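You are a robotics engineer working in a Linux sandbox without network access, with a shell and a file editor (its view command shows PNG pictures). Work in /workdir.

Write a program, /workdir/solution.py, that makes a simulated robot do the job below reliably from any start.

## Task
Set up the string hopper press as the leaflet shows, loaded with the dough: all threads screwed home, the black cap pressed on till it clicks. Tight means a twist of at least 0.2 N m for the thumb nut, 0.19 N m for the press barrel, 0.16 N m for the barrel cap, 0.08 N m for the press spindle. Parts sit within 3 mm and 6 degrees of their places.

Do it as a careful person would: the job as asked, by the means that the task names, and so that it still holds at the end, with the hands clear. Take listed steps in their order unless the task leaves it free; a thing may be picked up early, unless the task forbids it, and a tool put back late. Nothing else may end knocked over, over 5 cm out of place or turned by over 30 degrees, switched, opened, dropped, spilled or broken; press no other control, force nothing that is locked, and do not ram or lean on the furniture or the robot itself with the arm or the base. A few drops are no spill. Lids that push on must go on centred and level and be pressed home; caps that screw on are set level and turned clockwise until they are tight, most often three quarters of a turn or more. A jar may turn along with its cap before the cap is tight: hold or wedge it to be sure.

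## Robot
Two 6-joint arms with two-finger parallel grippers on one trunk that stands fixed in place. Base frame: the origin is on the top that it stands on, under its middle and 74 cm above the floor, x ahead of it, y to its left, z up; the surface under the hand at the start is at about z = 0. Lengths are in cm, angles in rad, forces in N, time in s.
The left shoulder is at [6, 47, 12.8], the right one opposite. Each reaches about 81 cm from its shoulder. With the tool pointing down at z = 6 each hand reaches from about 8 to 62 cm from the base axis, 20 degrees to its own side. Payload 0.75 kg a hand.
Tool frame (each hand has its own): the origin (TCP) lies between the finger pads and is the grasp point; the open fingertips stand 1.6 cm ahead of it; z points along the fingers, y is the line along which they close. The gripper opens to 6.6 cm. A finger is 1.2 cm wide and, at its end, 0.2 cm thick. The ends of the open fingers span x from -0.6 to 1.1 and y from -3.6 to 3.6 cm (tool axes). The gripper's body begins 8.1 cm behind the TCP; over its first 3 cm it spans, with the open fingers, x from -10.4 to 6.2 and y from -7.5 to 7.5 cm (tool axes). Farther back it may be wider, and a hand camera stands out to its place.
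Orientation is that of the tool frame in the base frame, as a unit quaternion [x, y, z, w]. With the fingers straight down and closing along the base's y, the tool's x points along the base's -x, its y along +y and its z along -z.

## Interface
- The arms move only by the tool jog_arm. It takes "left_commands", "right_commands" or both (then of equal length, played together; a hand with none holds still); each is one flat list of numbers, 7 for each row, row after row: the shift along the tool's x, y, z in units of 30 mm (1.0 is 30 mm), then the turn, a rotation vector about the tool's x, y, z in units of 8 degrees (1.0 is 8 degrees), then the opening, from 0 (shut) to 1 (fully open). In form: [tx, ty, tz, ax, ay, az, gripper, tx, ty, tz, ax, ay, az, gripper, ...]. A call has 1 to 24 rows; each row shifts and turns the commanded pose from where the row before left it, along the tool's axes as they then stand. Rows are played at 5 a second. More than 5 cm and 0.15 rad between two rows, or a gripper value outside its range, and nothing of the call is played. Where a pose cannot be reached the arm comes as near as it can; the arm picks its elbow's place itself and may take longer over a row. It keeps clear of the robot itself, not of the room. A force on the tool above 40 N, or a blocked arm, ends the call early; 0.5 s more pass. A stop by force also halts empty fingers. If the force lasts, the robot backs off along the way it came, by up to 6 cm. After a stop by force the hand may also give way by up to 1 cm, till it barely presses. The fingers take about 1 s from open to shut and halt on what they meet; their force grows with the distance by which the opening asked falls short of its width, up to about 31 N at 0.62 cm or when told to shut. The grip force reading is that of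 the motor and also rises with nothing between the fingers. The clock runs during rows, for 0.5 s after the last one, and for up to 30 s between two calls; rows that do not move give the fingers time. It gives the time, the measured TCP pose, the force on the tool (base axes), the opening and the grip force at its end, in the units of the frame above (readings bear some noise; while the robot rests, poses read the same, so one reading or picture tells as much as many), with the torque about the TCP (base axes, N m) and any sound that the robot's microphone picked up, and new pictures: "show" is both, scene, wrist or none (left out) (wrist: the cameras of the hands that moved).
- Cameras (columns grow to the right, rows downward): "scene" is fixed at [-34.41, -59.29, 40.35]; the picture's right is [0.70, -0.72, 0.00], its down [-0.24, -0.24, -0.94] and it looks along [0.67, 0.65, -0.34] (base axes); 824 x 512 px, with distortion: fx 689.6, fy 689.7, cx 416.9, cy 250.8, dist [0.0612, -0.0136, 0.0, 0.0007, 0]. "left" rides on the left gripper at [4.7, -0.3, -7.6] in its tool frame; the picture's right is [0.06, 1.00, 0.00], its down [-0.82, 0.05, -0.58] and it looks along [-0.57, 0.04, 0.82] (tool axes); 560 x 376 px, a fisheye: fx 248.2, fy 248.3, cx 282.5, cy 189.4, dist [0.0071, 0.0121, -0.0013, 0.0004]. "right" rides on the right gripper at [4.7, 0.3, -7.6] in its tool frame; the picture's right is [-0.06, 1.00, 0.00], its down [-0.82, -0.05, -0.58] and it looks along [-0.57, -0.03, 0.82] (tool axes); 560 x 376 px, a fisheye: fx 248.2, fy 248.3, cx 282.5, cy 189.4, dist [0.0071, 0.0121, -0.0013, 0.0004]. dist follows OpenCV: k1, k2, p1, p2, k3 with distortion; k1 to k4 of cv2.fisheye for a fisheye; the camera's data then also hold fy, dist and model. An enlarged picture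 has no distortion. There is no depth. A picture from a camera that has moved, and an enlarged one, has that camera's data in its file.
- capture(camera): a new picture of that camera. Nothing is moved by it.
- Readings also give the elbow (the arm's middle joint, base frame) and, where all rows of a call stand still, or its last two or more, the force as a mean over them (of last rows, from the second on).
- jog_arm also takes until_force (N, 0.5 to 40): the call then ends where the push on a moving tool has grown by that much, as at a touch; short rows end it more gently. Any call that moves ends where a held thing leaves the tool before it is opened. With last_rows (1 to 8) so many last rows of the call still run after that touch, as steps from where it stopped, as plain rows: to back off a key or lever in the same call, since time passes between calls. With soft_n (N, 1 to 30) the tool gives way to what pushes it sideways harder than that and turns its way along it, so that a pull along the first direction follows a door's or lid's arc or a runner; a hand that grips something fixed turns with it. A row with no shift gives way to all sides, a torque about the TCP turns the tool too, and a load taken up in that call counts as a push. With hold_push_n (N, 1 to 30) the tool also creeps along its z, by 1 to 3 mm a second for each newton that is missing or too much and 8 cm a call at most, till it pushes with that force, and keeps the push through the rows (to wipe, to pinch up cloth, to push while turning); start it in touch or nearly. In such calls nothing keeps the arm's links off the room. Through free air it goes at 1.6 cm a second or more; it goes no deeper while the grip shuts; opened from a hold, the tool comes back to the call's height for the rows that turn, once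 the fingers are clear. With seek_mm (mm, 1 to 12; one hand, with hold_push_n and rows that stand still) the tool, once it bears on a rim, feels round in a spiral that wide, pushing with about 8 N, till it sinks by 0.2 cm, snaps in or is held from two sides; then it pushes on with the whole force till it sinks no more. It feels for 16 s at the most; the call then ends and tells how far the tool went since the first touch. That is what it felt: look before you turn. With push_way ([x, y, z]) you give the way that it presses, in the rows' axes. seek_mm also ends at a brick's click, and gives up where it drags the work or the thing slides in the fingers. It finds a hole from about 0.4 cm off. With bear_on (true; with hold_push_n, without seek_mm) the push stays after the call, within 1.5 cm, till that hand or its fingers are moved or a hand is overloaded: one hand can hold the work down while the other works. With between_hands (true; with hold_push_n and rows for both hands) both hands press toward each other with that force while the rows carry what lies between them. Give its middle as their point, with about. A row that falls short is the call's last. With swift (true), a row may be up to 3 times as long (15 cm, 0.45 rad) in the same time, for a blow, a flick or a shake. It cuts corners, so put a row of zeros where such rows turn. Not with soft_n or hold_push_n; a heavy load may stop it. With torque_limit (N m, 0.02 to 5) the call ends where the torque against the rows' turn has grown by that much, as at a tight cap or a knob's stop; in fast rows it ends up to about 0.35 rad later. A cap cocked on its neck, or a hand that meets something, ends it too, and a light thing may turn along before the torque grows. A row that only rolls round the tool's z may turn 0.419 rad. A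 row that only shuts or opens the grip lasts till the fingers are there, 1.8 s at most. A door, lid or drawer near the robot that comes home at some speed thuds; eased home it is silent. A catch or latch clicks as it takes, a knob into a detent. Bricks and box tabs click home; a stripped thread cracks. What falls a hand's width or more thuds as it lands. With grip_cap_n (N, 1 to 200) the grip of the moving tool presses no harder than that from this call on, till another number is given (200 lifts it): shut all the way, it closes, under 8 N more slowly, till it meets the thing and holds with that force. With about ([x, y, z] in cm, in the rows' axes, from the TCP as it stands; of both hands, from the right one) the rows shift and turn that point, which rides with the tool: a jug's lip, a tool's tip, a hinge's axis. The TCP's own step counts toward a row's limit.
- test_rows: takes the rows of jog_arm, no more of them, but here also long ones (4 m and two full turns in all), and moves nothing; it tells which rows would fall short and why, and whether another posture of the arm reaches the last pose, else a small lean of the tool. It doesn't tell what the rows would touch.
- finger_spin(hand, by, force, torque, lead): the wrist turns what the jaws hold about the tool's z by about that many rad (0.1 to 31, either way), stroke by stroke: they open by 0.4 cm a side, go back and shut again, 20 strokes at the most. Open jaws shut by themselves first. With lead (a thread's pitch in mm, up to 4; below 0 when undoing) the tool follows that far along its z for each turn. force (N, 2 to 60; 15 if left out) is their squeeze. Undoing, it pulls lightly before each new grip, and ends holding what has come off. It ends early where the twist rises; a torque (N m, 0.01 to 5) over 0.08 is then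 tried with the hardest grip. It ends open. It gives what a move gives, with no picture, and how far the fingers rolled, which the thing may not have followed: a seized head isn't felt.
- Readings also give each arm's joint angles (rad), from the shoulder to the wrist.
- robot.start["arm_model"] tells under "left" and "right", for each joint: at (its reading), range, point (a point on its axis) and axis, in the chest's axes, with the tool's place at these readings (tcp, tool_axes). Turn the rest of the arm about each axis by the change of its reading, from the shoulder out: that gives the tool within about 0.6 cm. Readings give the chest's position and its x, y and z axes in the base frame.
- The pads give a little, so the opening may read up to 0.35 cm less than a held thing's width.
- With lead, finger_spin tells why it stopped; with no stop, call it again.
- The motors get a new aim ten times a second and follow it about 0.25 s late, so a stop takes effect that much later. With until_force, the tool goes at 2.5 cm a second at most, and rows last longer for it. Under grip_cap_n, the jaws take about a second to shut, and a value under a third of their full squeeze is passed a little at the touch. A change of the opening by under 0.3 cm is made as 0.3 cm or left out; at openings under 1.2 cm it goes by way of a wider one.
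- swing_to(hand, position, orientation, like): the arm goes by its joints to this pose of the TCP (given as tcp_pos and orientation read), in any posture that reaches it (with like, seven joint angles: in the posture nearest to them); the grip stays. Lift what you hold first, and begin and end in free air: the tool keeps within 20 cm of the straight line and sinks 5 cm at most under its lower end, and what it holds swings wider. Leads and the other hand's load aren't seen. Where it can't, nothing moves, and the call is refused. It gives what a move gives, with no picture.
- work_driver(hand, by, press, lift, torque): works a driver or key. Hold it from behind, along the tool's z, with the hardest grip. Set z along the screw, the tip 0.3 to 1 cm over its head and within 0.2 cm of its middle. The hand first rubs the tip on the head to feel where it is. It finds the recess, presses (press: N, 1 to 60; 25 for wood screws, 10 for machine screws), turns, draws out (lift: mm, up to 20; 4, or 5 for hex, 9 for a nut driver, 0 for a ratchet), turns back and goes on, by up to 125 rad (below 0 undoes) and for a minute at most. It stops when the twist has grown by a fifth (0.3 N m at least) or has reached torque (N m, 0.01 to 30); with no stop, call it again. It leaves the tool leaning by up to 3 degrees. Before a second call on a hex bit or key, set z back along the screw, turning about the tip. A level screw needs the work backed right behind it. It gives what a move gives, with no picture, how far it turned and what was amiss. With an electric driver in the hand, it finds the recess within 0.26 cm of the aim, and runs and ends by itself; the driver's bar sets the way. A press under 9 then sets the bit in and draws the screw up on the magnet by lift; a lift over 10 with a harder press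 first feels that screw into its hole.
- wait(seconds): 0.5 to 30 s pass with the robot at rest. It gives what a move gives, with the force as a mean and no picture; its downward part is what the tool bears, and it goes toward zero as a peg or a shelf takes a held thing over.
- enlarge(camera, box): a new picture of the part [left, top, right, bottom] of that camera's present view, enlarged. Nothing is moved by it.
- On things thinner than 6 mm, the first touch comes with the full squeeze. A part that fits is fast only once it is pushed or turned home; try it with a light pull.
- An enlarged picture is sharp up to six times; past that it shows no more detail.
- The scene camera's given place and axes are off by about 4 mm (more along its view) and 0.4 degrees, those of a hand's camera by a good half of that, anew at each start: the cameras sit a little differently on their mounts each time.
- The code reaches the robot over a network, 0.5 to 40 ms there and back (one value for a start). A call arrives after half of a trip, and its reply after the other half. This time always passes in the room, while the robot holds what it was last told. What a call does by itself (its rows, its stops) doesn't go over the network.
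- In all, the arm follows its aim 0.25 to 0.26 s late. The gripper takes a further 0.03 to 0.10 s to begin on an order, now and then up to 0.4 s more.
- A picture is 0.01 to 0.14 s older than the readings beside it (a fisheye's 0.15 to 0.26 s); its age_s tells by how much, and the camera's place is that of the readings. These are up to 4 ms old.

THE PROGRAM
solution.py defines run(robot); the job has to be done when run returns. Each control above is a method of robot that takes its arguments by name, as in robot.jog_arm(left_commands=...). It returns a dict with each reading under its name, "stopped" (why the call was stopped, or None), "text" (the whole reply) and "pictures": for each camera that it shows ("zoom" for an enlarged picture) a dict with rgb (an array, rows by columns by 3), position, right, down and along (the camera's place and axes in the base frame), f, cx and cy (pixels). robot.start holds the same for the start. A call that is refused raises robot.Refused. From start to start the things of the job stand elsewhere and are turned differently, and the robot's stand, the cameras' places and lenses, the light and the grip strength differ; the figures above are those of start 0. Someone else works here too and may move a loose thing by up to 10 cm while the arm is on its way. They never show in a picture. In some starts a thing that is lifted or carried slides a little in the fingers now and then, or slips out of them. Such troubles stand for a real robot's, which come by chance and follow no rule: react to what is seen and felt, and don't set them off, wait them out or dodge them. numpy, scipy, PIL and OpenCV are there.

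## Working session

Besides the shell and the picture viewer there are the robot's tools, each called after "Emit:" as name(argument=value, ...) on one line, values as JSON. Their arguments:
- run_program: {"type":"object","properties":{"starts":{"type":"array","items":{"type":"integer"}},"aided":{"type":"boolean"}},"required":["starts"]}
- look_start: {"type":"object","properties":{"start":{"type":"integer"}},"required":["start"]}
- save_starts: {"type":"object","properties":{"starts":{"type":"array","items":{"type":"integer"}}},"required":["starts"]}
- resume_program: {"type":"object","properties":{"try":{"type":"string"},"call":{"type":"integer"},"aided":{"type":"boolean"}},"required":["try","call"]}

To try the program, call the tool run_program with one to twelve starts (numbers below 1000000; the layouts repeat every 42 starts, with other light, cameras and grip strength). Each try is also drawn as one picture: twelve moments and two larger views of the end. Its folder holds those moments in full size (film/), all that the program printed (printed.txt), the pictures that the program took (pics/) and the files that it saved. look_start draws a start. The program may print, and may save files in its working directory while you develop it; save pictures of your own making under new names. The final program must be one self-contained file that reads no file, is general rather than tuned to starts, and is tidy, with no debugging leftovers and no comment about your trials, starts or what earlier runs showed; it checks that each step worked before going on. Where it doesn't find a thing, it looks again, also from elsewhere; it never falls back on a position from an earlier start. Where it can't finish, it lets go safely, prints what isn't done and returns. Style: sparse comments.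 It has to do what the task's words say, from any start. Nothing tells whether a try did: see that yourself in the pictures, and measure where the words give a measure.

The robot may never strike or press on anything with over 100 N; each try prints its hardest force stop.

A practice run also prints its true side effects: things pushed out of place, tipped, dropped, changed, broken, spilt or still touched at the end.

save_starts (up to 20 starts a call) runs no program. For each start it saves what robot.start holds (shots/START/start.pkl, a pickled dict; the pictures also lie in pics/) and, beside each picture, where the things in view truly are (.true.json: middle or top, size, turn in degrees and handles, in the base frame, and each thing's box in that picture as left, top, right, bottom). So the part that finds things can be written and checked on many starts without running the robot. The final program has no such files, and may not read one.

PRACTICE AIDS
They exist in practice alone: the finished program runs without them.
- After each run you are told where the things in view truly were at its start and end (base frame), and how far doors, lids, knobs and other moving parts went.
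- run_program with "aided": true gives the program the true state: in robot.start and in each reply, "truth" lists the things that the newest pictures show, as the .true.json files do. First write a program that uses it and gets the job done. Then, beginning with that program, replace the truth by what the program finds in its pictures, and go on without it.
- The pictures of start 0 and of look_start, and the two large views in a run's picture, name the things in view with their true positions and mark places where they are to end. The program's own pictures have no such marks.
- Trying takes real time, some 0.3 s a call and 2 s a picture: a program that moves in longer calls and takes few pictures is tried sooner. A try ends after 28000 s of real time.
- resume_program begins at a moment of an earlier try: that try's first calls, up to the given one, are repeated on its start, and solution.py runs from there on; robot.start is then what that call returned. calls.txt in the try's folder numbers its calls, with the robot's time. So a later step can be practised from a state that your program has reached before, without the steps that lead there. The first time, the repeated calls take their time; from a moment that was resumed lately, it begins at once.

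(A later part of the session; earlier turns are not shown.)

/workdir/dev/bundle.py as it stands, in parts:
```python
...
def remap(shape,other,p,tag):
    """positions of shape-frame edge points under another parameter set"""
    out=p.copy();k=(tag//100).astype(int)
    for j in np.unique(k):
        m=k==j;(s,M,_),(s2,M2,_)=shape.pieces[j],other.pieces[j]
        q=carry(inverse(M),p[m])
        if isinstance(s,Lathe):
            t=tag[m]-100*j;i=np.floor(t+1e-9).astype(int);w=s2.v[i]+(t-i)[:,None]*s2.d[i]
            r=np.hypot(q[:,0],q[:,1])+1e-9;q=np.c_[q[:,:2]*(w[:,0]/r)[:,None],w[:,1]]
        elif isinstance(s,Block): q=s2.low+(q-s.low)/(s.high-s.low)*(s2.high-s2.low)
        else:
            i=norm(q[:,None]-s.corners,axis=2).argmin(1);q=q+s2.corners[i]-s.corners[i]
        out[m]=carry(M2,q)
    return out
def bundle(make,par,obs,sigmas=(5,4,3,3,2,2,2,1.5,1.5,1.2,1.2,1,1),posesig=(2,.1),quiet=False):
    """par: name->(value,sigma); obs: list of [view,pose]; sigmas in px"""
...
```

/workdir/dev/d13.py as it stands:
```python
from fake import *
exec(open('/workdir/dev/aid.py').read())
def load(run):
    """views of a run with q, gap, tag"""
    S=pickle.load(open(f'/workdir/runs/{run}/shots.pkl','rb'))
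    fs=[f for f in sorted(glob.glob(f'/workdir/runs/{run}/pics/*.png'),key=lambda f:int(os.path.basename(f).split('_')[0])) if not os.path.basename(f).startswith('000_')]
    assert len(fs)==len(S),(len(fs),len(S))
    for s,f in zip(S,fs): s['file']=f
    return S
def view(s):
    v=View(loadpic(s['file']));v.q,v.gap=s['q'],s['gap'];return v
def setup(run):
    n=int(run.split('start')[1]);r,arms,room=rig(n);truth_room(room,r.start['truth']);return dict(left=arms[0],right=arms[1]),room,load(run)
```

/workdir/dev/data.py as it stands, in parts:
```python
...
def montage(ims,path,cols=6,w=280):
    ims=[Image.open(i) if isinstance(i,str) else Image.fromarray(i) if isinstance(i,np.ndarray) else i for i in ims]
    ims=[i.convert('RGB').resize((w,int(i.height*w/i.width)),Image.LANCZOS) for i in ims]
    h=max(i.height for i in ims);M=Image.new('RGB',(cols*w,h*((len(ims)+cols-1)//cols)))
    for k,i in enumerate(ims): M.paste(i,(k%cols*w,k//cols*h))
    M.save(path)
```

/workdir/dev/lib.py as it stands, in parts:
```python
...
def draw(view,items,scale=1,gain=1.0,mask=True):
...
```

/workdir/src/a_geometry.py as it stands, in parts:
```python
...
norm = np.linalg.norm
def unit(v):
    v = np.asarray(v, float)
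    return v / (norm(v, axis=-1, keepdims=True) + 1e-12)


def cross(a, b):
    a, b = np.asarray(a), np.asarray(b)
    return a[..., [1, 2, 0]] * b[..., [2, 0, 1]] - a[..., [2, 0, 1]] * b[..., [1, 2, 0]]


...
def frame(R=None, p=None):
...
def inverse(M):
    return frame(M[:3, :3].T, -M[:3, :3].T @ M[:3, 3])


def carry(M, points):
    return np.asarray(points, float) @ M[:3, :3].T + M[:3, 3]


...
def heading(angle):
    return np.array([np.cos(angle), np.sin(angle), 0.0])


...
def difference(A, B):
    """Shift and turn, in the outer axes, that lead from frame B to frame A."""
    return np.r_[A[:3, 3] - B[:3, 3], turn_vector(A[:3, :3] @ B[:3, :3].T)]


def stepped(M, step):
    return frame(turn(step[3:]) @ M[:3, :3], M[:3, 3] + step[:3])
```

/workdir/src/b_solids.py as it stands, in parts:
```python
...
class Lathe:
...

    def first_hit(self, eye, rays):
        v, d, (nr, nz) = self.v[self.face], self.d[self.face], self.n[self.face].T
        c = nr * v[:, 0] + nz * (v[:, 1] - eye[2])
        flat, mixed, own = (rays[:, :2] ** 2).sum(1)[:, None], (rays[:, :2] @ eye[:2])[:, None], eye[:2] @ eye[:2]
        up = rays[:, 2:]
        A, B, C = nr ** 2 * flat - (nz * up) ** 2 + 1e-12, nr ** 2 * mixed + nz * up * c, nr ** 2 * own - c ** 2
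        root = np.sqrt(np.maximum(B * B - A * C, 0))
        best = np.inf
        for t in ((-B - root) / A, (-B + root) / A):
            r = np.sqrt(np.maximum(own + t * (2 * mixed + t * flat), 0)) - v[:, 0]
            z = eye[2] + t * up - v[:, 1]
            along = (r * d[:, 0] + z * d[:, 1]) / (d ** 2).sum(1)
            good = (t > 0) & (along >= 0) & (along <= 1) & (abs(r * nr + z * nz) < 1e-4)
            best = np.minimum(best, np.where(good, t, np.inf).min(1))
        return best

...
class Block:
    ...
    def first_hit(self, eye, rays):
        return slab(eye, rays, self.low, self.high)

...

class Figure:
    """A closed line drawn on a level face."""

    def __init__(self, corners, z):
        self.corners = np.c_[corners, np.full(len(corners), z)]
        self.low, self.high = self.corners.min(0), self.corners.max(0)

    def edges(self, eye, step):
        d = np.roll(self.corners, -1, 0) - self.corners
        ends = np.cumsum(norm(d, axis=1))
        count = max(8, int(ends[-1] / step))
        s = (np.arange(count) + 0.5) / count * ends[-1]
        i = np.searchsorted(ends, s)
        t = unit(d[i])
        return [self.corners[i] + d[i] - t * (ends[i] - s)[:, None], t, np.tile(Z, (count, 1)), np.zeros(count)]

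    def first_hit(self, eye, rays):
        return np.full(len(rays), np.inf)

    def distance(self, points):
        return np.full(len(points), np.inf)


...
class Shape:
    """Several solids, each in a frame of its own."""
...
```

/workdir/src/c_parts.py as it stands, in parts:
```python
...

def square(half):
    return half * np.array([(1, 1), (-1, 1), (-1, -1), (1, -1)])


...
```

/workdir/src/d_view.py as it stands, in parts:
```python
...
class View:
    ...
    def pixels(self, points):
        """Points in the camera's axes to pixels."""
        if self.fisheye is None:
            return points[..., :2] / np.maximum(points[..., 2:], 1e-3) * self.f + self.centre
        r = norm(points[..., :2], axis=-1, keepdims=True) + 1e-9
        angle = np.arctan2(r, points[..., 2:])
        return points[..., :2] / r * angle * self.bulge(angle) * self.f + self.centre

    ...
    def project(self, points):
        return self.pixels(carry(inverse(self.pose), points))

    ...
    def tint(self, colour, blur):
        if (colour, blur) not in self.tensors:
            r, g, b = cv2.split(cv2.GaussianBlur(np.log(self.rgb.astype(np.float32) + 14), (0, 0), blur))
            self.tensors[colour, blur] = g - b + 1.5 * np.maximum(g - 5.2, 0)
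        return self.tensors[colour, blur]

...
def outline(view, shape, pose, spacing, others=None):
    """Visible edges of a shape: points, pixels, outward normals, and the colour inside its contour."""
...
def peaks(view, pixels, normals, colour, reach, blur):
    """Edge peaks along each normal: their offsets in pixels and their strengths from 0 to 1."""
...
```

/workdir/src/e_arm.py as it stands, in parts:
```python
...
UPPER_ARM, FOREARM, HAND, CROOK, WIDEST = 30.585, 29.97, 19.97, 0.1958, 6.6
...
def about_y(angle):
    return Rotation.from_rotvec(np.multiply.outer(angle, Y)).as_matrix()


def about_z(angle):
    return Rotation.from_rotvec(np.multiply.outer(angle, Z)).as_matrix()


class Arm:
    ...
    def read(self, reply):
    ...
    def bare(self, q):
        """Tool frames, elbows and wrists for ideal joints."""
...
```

```bash
cd /workdir/dev && cat > armfit.py <<'E'
from d13 import *
from scipy.optimize import least_squares
D=pickle.load(open('/tmp/pnp13.pkl','rb'))
def torques(a,q):
    M,e,w=a.bare(q);out=heading(q[0]);hz=M[:3,2];hx=M[:3,0]
    R=about_z(q[0])@about_y(q[1]+q[2]);ax3=R[:,2];ax4=(R@about_z(q[3]))[:,1];ax5=hz;ax1=cross(Z,out)
    g=lambda r,ax:cross(r,-Z)@ax
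    return dict(up=np.sin(q[1]+CROOK),fore=np.sin(q[1]+q[2]),hand=hz@out,h3=g(hz,ax3),h4=g(hz,ax4),h5=g(hx,ax5))
def terms(a,q,kinds):
    c=[];sg=[];t=torques(a,q);I=np.eye(6)
    for j in range(6): c.append(I[j]);sg.append(.05)
    if 'sag' in kinds:
        c+=[I[1]*(t['up']*1.0+t['fore']*.7+t['hand']*.2),I[2]*(t['fore']+.3*t['hand']),I[3]*t['h3'],I[4]*t['h4']];sg+=[.03]*4
    if 'scale' in kinds:
        for j in range(6): c.append(I[j]*(q[j]-[0,.2,1.3,0,1.4,0][j]));sg.append(.01)
    if 'harm' in kinds:
        for j in range(6): c+=[I[j]*np.sin(q[j]),I[j]*np.cos(q[j])];sg+=[.01]*2
    if 'harm2' in kinds:
        for j in range(6): c+=[I[j]*np.sin(2*q[j]),I[j]*np.cos(2*q[j])];sg+=[.005]*2
    return np.array(c).T,np.array(sg)
def fit(a,rows,B,kinds):
    T=[terms(a,r['q'],kinds) for r in rows];sg=np.r_[T[0][1],[.3,.3,.5,.005,.005,.005],.03,.03,.005,([.3]*3+[.005]*2)*('foot' in kinds)];n=len(T[0][1])
    def res(x,rows,T):
        out=[]
        for r,(C,_) in zip(rows,T):
            cam=a.bare(r['q']+C@x[:n])[0]@a.mount@stepped(np.eye(4),x[n:n+6])
            if 'foot' in kinds: cam=frame(p=a.shoulder)@stepped(np.eye(4),np.r_[x[n+9:n+14],0])@frame(p=-a.shoulder)@cam
            out.append(difference(cam@r['rel'],stepped(B,np.r_[x[n+6:n+8],0,0,0,x[n+8]])))
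        return np.array(out)
    W=[np.linalg.cholesky(np.linalg.inv(np.linalg.inv(r['info'])+np.diag([.04**2]*3+[.002**2]*3))).T for r in rows]
    def solve(keep):
        f=lambda x:np.r_[np.concatenate([W[k]@e for k,e in zip(keep,res(x,[rows[k] for k in keep],[T[k] for k in keep]))]),x/sg]
        s=least_squares(f,np.zeros(len(sg)),method='lm',max_nfev=4*len(sg)+8);return s.x,2*s.cost
    x,c=solve(range(len(rows)));E=np.zeros((len(rows),6))
    for fold in range(3):
        xx,_=solve([k for k in range(len(rows)) if k%3!=fold]);E[fold::3]=res(xx,rows,T)[fold::3]
    return x,c,E
if __name__=='__main__':
  for kinds in [(),('sag',),('sag','scale'),('sag','harm'),('sag','foot')]:
    Es=[];cs=[]
    for run,rows in D.items():
        A,room,S=setup(run)
        for h,a in A.items():
            x,c,E=fit(a,[r for r in rows if r['hand']==h],room.base,kinds);Es.append(E);cs.append(c)
            if kinds==('sag',): print(run,h[0],(x[:10]*1000).round(),x[10:13].round(2),(x[13:16]*1000).round(),round(c))
    E=np.concatenate(Es);print(kinds,'chi2',np.mean(cs).round(),'cv rms',np.sqrt((E**2).mean(0))*[1,1,1,57,57,57])
E
time python armfit.py
```

```text
() chi2 115.0 cv rms [0.09  0.085 0.139 0.448 0.581 0.163]
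013_start2 l [ 11.  49. -38.  12.  27. -46. -14.   4. -32.   4.] [-0.12  0.09 -0.59] [-4.  3.  2.] 95
013_start2 r [ 13. -14.  -6. -18. -35. -30.  11.   2.  -1.  -5.] [-0.1   0.3  -0.26] [1. 3. 2.] 71
013_start3 l [  6. -48.  23.  -3.   7. -94.  27. -13.   7.  11.] [ 0.56 -0.15  0.34] [-0.  2. -1.] 105
013_start3 r [-20.   8.  -8.  74.  26.  -8.  -3. -11.  -3.   5.] [ 0.22  0.12 -0.17] [-0. -1. -1.] 39
013_start7 l [-22.  50. -36.  47.   1.  12. -17.   9. -26.  -8.] [-0.02  0.18  0.11] [-4.  2.  2.] 119
013_start7 r [-11. -31.  36.  22.  -3. -20.  11. -16.   9.   3.] [ 0.28  0.16 -0.11] [3. 2. 1.] 59
013_start8 l [ 19.   6.  -4. -23.  11.  33.  -3.  -4.  -7.   2.] [ 0.03 -0.02 -0.36] [-5. -1. -0.] 35
013_start8 r [  3.  38.   6. -21. -13.  42. -20. -16. -12.  -3.] [-0.02  0.21  0.29] [-3. -3. -2.] 45
013_start17 l [-11. -30.  21.  28. -12.  20.   8.   1.   8.  -3.] [-0.01  0.15  0.06] [2. 4. 3.] 65
013_start17 r [-28.  -9.  11. 114. -25.  19.   6.  -1.  -8.  -3.] [0.04 0.35 0.21] [-4.  1.  1.] 88
('sag',) chi2 72.0 cv rms [0.081 0.082 0.1   0.429 0.58  0.167]
('sag', 'scale') chi2 63.0 cv rms [0.076 0.095 0.101 0.416 0.556 0.177]
('sag', 'harm') chi2 58.0 cv rms [0.074 0.093 0.106 0.397 0.549 0.189]
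('sag', 'foot') chi2 55.0 cv rms [0.072 0.077 0.094 0.369 0.504 0.155]
real	0m31.306s
user	0m31.163s
sys	0m0.104s
```

```bash
cd /workdir && python - <<'E'
import re
p='src/b_solids.py';s=open(p).read()
a=s.index('class Figure:');b=s.index('    def first_hit(self, eye, rays):\n        return np.full')
s=s[:a]+'''class Wire:
    """A line drawn on a face that looks toward `out`."""

    def __init__(self, corners, out=Z):
        self.corners, self.out = np.array(corners, float), unit(out)
        self.low, self.high = self.corners.min(0), self.corners.max(0)

    def edges(self, eye, step):
        d = np.diff(self.corners, axis=0)
        ends = np.r_[0, np.cumsum(norm(d, axis=1))]
        count = max(6, int(ends[-1] / step))
        tag = np.interp((np.arange(count) + 0.5) / count * ends[-1], ends, np.arange(len(ends)))
        i = tag.astype(int)
        return [self.corners[i] + d[i] * (tag - i)[:, None], unit(d[i]), np.tile(self.out, (count, 1)), tag]

'''+s[b:]
open(p,'w').write(s)
p='src/c_parts.py';s=open(p).read()
s=s.replace('''def square(half):''','''def figure(corners, z):
    return Wire(np.c_[corners, np.full(len(corners), z)][np.r_[:len(corners), 0]])


def square(half):''').replace('Figure(','figure(')
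open(p,'w').write(s)
p='src/d_view.py';s=open(p).read()
s=s.replace('''            self.tensors[colour, blur] = g - b + 1.5 * np.maximum(g - 5.2, 0)
''','''            self.tensors[colour, blur] = {
                "brass": lambda: g - b + 1.5 * np.maximum(g - 5.2, 0), "steel": lambda: b - r, "red": lambda: r - g,
                "white": lambda: b, "black": lambda: -r}[colour]()
''')
open(p,'w').write(s)
p='dev/bundle.py';s=open(p).read()
s=s.replace('''            i=norm(q[:,None]-s.corners,axis=2).argmin(1);q=q+s2.corners[i]-s.corners[i]''','''            t=tag[m]-100*j;i=t.astype(int);q=s2.corners[i]+(t-i)[:,None]*(s2.corners[i+1]-s2.corners[i])''')
open(p,'w').write(s)
E
cd dev && cat > fing.py <<'E'
from d13 import *
from bundle import *
def make(gap,x1=.9,y1=.15,x1b=2.9,y1b=2.2,x2=-.1,y2=0,x2b=-2.2,y2b=.7,zt=1.6):
    P=[]
    for s in(1,-1):
        f=lambda *c:[(x,s*(gap/2+y),z) for x,y,z in c]
        P+=[Wire(f((x1,y1,zt),(x1b,y1b,-4.2)),(1,s,.3)),Wire(f((x2,y2,zt),(x2b,y2b,-5)),(0,-s,0)),Wire(f((x1,y2,zt),(x2,y2,zt)),(0,-s,1))]
    return Shape(*P,colour='black')
if __name__=='__main__':
    A,room,S=setup('013_start17');ims=[]
    print([s['gap'] for s in S[:16]])
    for s in S[2:16]:
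        v=view(s);v.pose=A[s['hand']].mount
        ims.append(draw(v,[(make(s['gap']),np.eye(4))],gain=1.5))
    montage([ims[k] for k in (0,1,2,4,7,8,9,11)],'/tmp/a.png',cols=4,w=400)
E
python fing.py
```

```text
[6.6, 6.6, 6.6, 6.6, 6.6, 3.0, 3.0, 0.0, 0.0, 6.6, 6.6, 6.6, 3.0, 3.0, 0.0, 0.0]
```

View /tmp/a.png

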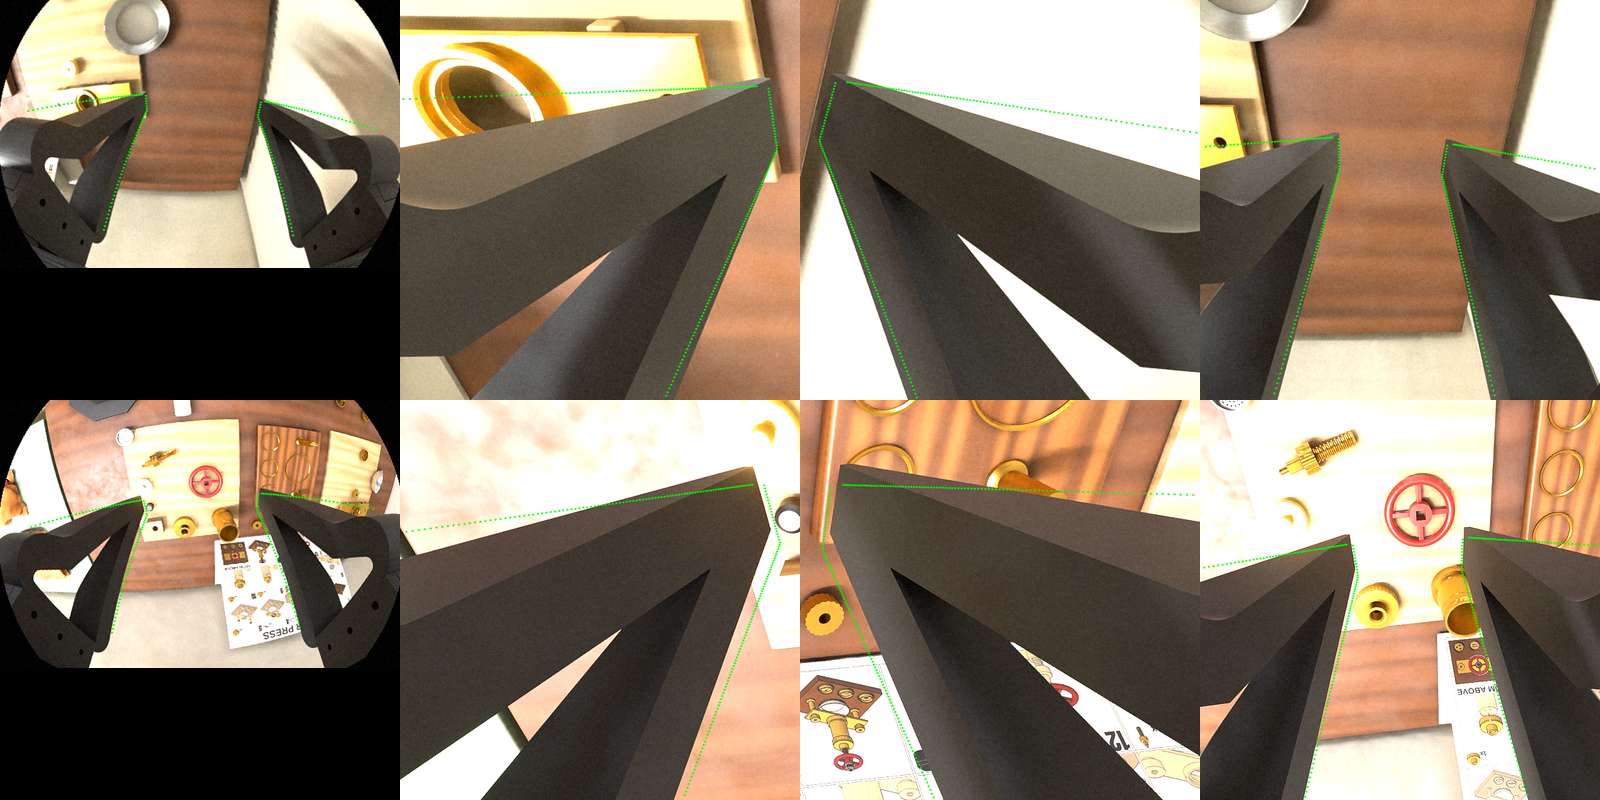

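```bash
cd /workdir/dev && cat > fingfit.py <<'E'
from fing import *
from scipy.optimize import least_squares
par=dict(x1=.95,y1=.15,x1b=2.1,y1b=2.2,x2=-.1,y2=0,x2b=-2.2,y2b=.65,zt=1.6);names=list(par);x0=np.array(list(par.values()))
cams=[]
for n in (2,3,7,8,17):
    A,room,S=setup('013_start%d'%n)
    for h,a in A.items():
        vs=[view(s) for s in S if s['tag']=='finger' and s['hand']==h and s['zoom'] and s['gap']>1]
        cams.append([a.mount,vs,np.zeros(6),(n,h)])
x=x0.copy()
for sigma in (14,9,6,4,3,2,1.5,1.2,1):
    obs=[];sc=[]
    for mount,vs,d,_ in cams:
        o=[]
        for v in vs:
            v.pose=mount@stepped(np.eye(4),d);sh=make(v.gap,*x)
            p,px,nr,co,tag=outline(v,sh,np.eye(4),8.)
            off,st=peaks(v,px,nr,co,2.5*sigma+2,2. if sigma>4 else 1.);like=st*np.exp(-.5*(off/sigma)**2);k=like.argmax(1);i=np.arange(len(k))
            g=like[i,k]>.15;sc.append(like.max(1).mean());o.append((v,tag[g],(px+off[i,k][:,None]*nr)[g],nr[g]))
        obs.append(o)
    def res(z):
        out=[];sh={g:np.array([w.corners for w,_,_ in make(g,*z[:9]).pieces]) for g in(6.6,3.0)}
        for c,o,d in zip(cams,obs,z[9:].reshape(-1,6)):
            back=inverse(c[0]@stepped(np.eye(4),d))
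            for v,tag,px,nr in o:
                w=sh[round(v.gap,1)][(tag//100).astype(int)];p=w[:,0]+(tag%100)[:,None]*(w[:,1]-w[:,0])
                out.append(((v.pixels(carry(back,p))-px)*nr).sum(1)/sigma*.4)
            out.append(d/[.2,.2,.4,.004,.004,.004])
        return np.r_[np.concatenate(out),(z[:9]-x0)/.5]
    s=least_squares(res,np.r_[x,np.concatenate([c[2] for c in cams])],method='lm',max_nfev=300)
    x=s.x[:9]
    for c,d in zip(cams,s.x[9:].reshape(-1,6)): c[2]=d
print(np.mean(sc).round(2),dict(zip(names,x.round(3).tolist())))
for c in cams: print(c[3],c[2][:3].round(2),(c[2][3:]*1000).round())
pickle.dump({c[3]:c[0]@stepped(np.eye(4),c[2]) for c in cams},open('/tmp/mounts.pkl','wb'))
ims=[draw(v,[(make(v.gap,*x),np.eye(4))],gain=1.5) for c in cams[2:5] for v in c[1]]
montage(ims[:8],'/tmp/a.png',cols=4,w=400)
E
time python fingfit.py
```

```text
0.63 {'x1': 0.956, 'y1': 0.172, 'x1b': 2.096, 'y1b': 2.577, 'x2': -0.041, 'y2': 0.002, 'x2b': -2.402, 'y2b': 0.663, 'zt': 1.407}
(2, 'left') [-0.04 -0.12 -0.4 ] [1. 1. 0.]
(2, 'right') [-0.1   0.17 -0.41] [-2. -2.  3.]
(3, 'left') [ 0.18 -0.31  0.86] [ -5.   2. -17.]
(3, 'right') [ 0.24  0.11 -0.42] [ 0. -5. -2.]
(7, 'left') [-0.03 -0.01  0.15] [-2.  3. -1.]
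(7, 'right') [-0.13 -0.07  0.24] [  1.  13. -11.]
(8, 'left') [-0.06  0.06 -0.59] [-2.  4. -2.]
(8, 'right') [-0.04 -0.01  0.44] [ 3. -6. -0.]
(17, 'left') [-0.04  0.25 -0.38] [2. 5. 1.]
(17, 'right') [ 0.04 -0.09  0.54] [ 2. -3.  0.]
real	0m7.621s
user	0m7.098s
sys	0m0.459s
```

View /tmp/a.png

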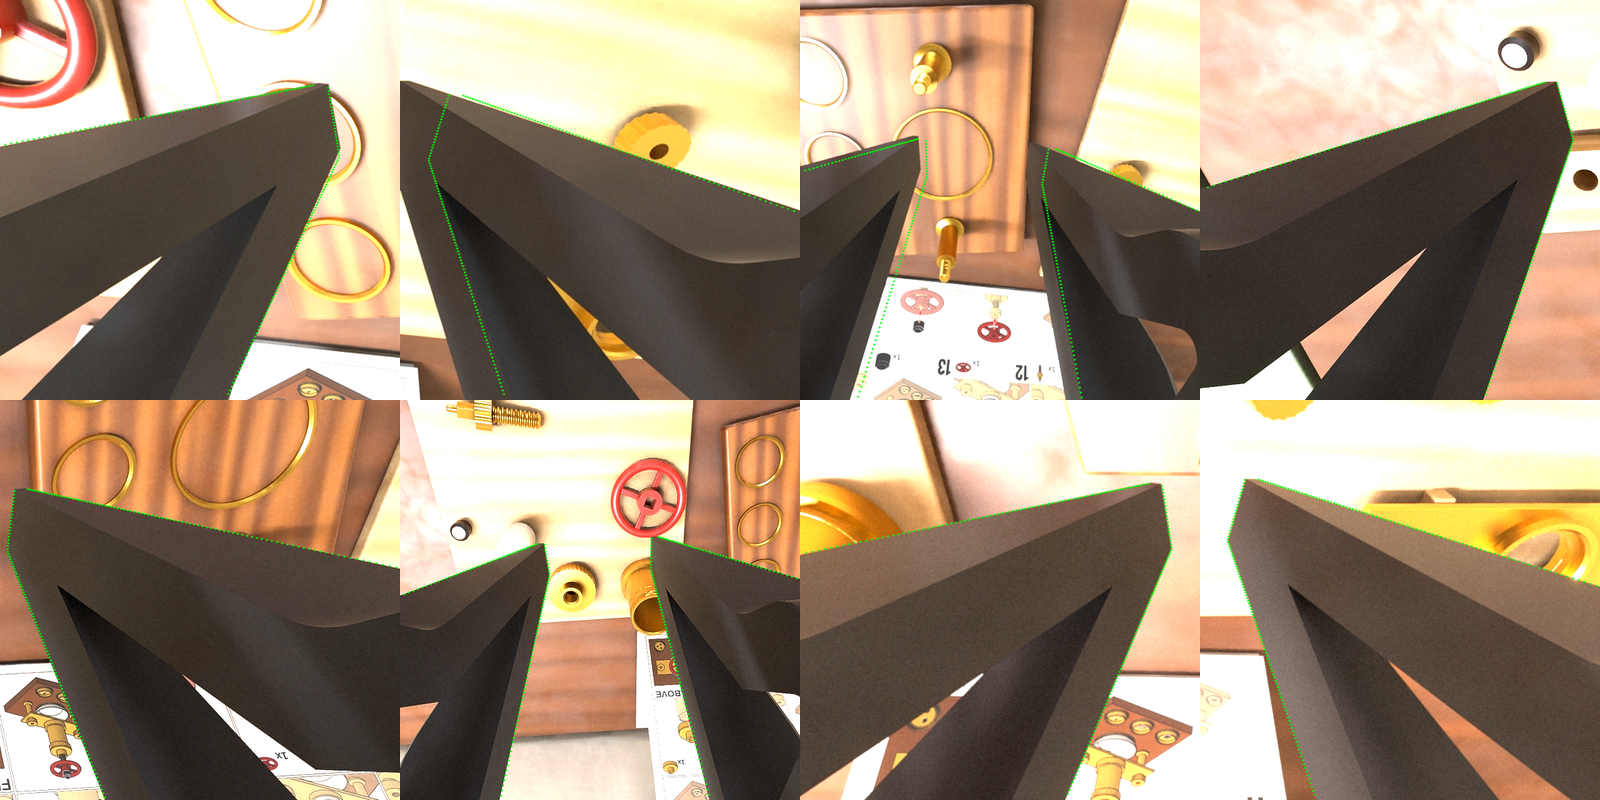

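```bash
cd /workdir/dev && sed -i "s/        cams.append(\[a.mount,vs,np.zeros(6),(n,h)\])/        cams.append([a.mount,vs,np.r_[[.56,-.15,.3] if (n,h)==(3,'left') else [.0,.15,.1] if (n,h)==(7,'right') else [0,0,0],0,0,0],(n,h)])/; s/(z\[:9\]-x0)\/.5\]/(z[:9]-x0)\/([.5]*8+[.001])]/; s/zt=1.6);names/zt=1.5);names/; s/y1b=2.2,x2=-.1,y2=0,x2b=-2.2/y1b=2.58,x2=-.04,y2=0,x2b=-2.4/" fingfit.py && cat >> fingfit.py <<'E'
ims=[]
for n,h in((17,'right'),(3,'left')):
  A,room,S=setup('013_start%d'%n);M=pickle.load(open('/tmp/mounts.pkl','rb'))[n,h]
  for s in S:
    if s['tag']=='finger' and s['hand']==h and not s['zoom']:
        v=view(s);v.pose=M;im=draw(v,[],gain=2.0);g=s['gap']/2
        for sd in(1,-1):
            for k,poly in enumerate(([(1.0,0,1.55),(1.0,.2,1.55),(2.15,2.65,-4.2),(2.9,3.3,-5.2),(2.9,3.6,-6.3),(0,5.5,-10.5),(-3.2,2,-9),(-2.6,.6,-5.4),(-.05,0,1.55)],[(1,0,1.55),(2.9,.5,-4.6),(3.45,.7,-5.4),(3.45,3.0,-5.5),(2,4.5,-9),(1,0.5,-9),(-2.6,.6,-5.4)])):
                p=np.array(poly)+(0,g,0);p[:,1]*=sd;p=np.concatenate([np.linspace(a,b,8) for a,b in zip(p,np.roll(p,-1,0))])
                cv2.polylines(im,[v.project(p).round().astype(np.int32)],True,[(0,255,0),(255,0,255)][k])
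        ims.append(im)
montage(ims,'/tmp/a.png',cols=3,w=560)
E
python fingfit.py
```

```text
0.75 {'x1': 0.941, 'y1': 0.18, 'x1b': 2.099, 'y1b': 2.643, 'x2': -0.057, 'y2': -0.002, 'x2b': -2.44, 'y2b': 0.67, 'zt': 1.5}
(2, 'left') [-0.04 -0.17 -0.3 ] [1. 1. 0.]
(2, 'right') [-0.09  0.11 -0.31] [-2. -2.  3.]
(3, 'left') [ 0.48  0.02 -0.  ] [2. 4. 2.]
(3, 'right') [ 0.24  0.06 -0.32] [-1. -5. -2.]
(7, 'left') [-0.03 -0.06  0.24] [-3.  2. -1.]
(7, 'right') [-0.14 -0.13  0.35] [  1.  13. -10.]
(8, 'left') [-0.06  0.   -0.49] [-2.  4. -2.]
(8, 'right') [-0.01  0.09  0.36] [-0. -9.  1.]
(17, 'left') [-0.04  0.19 -0.29] [1. 5. 1.]
(17, 'right') [ 0.05 -0.07  0.55] [ 1. -4.  1.]
```

View /tmp/a.png

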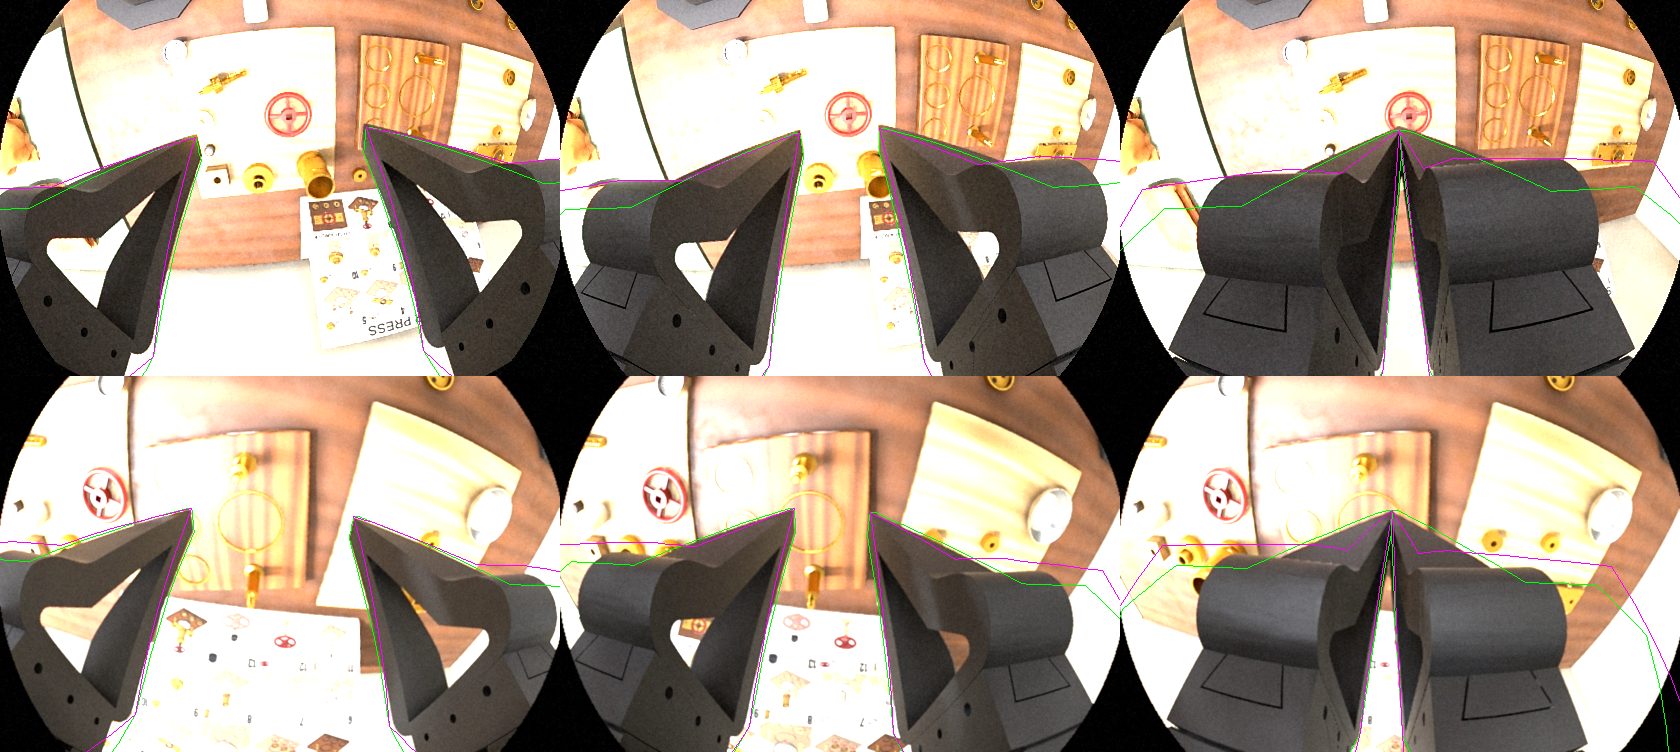

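```bash
cd /workdir/dev && cat > fingfit.py <<'E'
from d13 import *
from scipy.optimize import least_squares
def make(gap,x1,y1,x1b,y1b,x2,y2,x2b,y2b,zt,xb,zb,sl):
    P=[]
    for s in(1,-1):
        f=lambda *c:[(x,s*(gap/2+y),z) for x,y,z in c]
        P+=[Wire(f((x1,y1,zt),(x1b,y1b,-4.2)),(1,s,.3)),Wire(f((x2,y2,zt),(x2b,y2b,-5)),(0,-s,0)),Wire(f((x1,y2,zt),(x2,y2,zt)),(0,-s,1)),Wire(f((xb,1.5,zb),(xb+sl,2.3,zb)),(1,0,.5))]
    return Shape(*P,colour='black')
par=dict(x1=.95,y1=.18,x1b=2.1,y1b=2.64,x2=-.05,y2=0,x2b=-2.44,y2b=.67,zt=1.5,xb=3.44,zb=-5.5,sl=0);names=list(par);x0=np.array(list(par.values()));N=len(x0)
cams=[];M0=pickle.load(open('/tmp/mounts.pkl','rb'))
for n in (2,3,7,8,17):
    A,room,S=setup('013_start%d'%n)
    for h,a in A.items():
        vs=[view(s) for s in S if s['tag']=='finger' and s['hand']==h and (s['zoom']and s['gap']>1 or not s['zoom'] and s['gap']<4)]
        cams.append([a.mount,vs,difference(inverse(a.mount)@M0[n,h],np.eye(4)),(n,h)])
x=x0.copy()
for sigma in (12,9,6,4,3,2,1.5,1.2,1):
    obs=[];sc=[]
    for mount,vs,d,_ in cams:
        o=[]
        for v in vs:
            v.pose=mount@stepped(np.eye(4),d);sh=make(v.gap,*x)
            p,px,nr,co,tag=outline(v,sh,np.eye(4),8.)
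            off,st=peaks(v,px,nr,co,2.5*sigma+2,2. if sigma>4 else 1.);like=st*np.exp(-.5*(off/sigma)**2);k=like.argmax(1);i=np.arange(len(k))
            g=(like[i,k]>.15)&((tag//100%4==3)==(v.fisheye is not None));sc.append(like.max(1).mean());o.append((v,tag[g],(px+off[i,k][:,None]*nr)[g],nr[g]))
        obs.append(o)
    def res(z):
        out=[];sh={g:np.array([w.corners for w,_,_ in make(g,*z[:N]).pieces]) for g in(6.6,3.0,0.)}
        for c,o,d in zip(cams,obs,z[N:].reshape(-1,6)):
            back=inverse(c[0]@stepped(np.eye(4),d))
            for v,tag,px,nr in o:
                w=sh[round(v.gap,1)][(tag//100).astype(int)];p=w[:,0]+(tag%100)[:,None]*(w[:,1]-w[:,0])
                out.append(((v.pixels(carry(back,p))-px)*nr).sum(1)/sigma*.4)
            out.append(d/[.2,.2,.4,.004,.004,.004])
        return np.r_[np.concatenate(out),(z[:N]-x0)/([.5]*8+[.001,.3,.3,.1])]
    s=least_squares(res,np.r_[x,np.concatenate([c[2] for c in cams])],method='lm',max_nfev=300)
    x=s.x[:N]
    for c,d in zip(cams,s.x[N:].reshape(-1,6)): c[2]=d
print(np.mean(sc).round(2),dict(zip(names,x.round(3).tolist())),[sum(len(v[1]) for v in o if v[0].fisheye is not None) for o in obs])
for c in cams: print(c[3],c[2][:3].round(2),(c[2][3:]*1000).round())
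pickle.dump({c[3]:c[0]@stepped(np.eye(4),c[2]) for c in cams},open('/tmp/mounts2.pkl','wb'))
ims=[draw(v,[(make(v.gap,*x),np.eye(4))],gain=1.5) for c in (cams[2],cams[5]) for v in c[1]]
montage(ims,'/tmp/a.png',cols=5,w=340)
E
python fingfit.py
```

```text
0.68 {'x1': 0.994, 'y1': 0.188, 'x1b': 2.153, 'y1b': 2.638, 'x2': -0.001, 'y2': -0.004, 'x2b': -2.378, 'y2b': 0.664, 'zt': 1.5, 'xb': 2.807, 'zb': -4.678, 'sl': 0.047} [17, 22, 16, 23, 22, 1, 21, 22, 22, 23]
(2, 'left') [-0.04 -0.21 -0.32] [2. 1. 1.]
(2, 'right') [-0.1   0.07 -0.33] [-2. -2.  3.]
(3, 'left') [ 0.48 -0.02 -0.03] [3. 4. 2.]
(3, 'right') [ 0.23  0.02 -0.35] [-0. -4. -2.]
(7, 'left') [-0.03 -0.1   0.22] [-3.  3. -1.]
(7, 'right') [-0.15 -0.17  0.33] [  1.  13. -10.]
(8, 'left') [-0.05 -0.04 -0.52] [-2.  4. -2.]
(8, 'right') [-0.01  0.04  0.34] [ 0. -8.  1.]
(17, 'left') [-0.04  0.15 -0.31] [1. 4. 1.]
(17, 'right') [0.05 0.12 0.26] [-3. -4.  0.]
```

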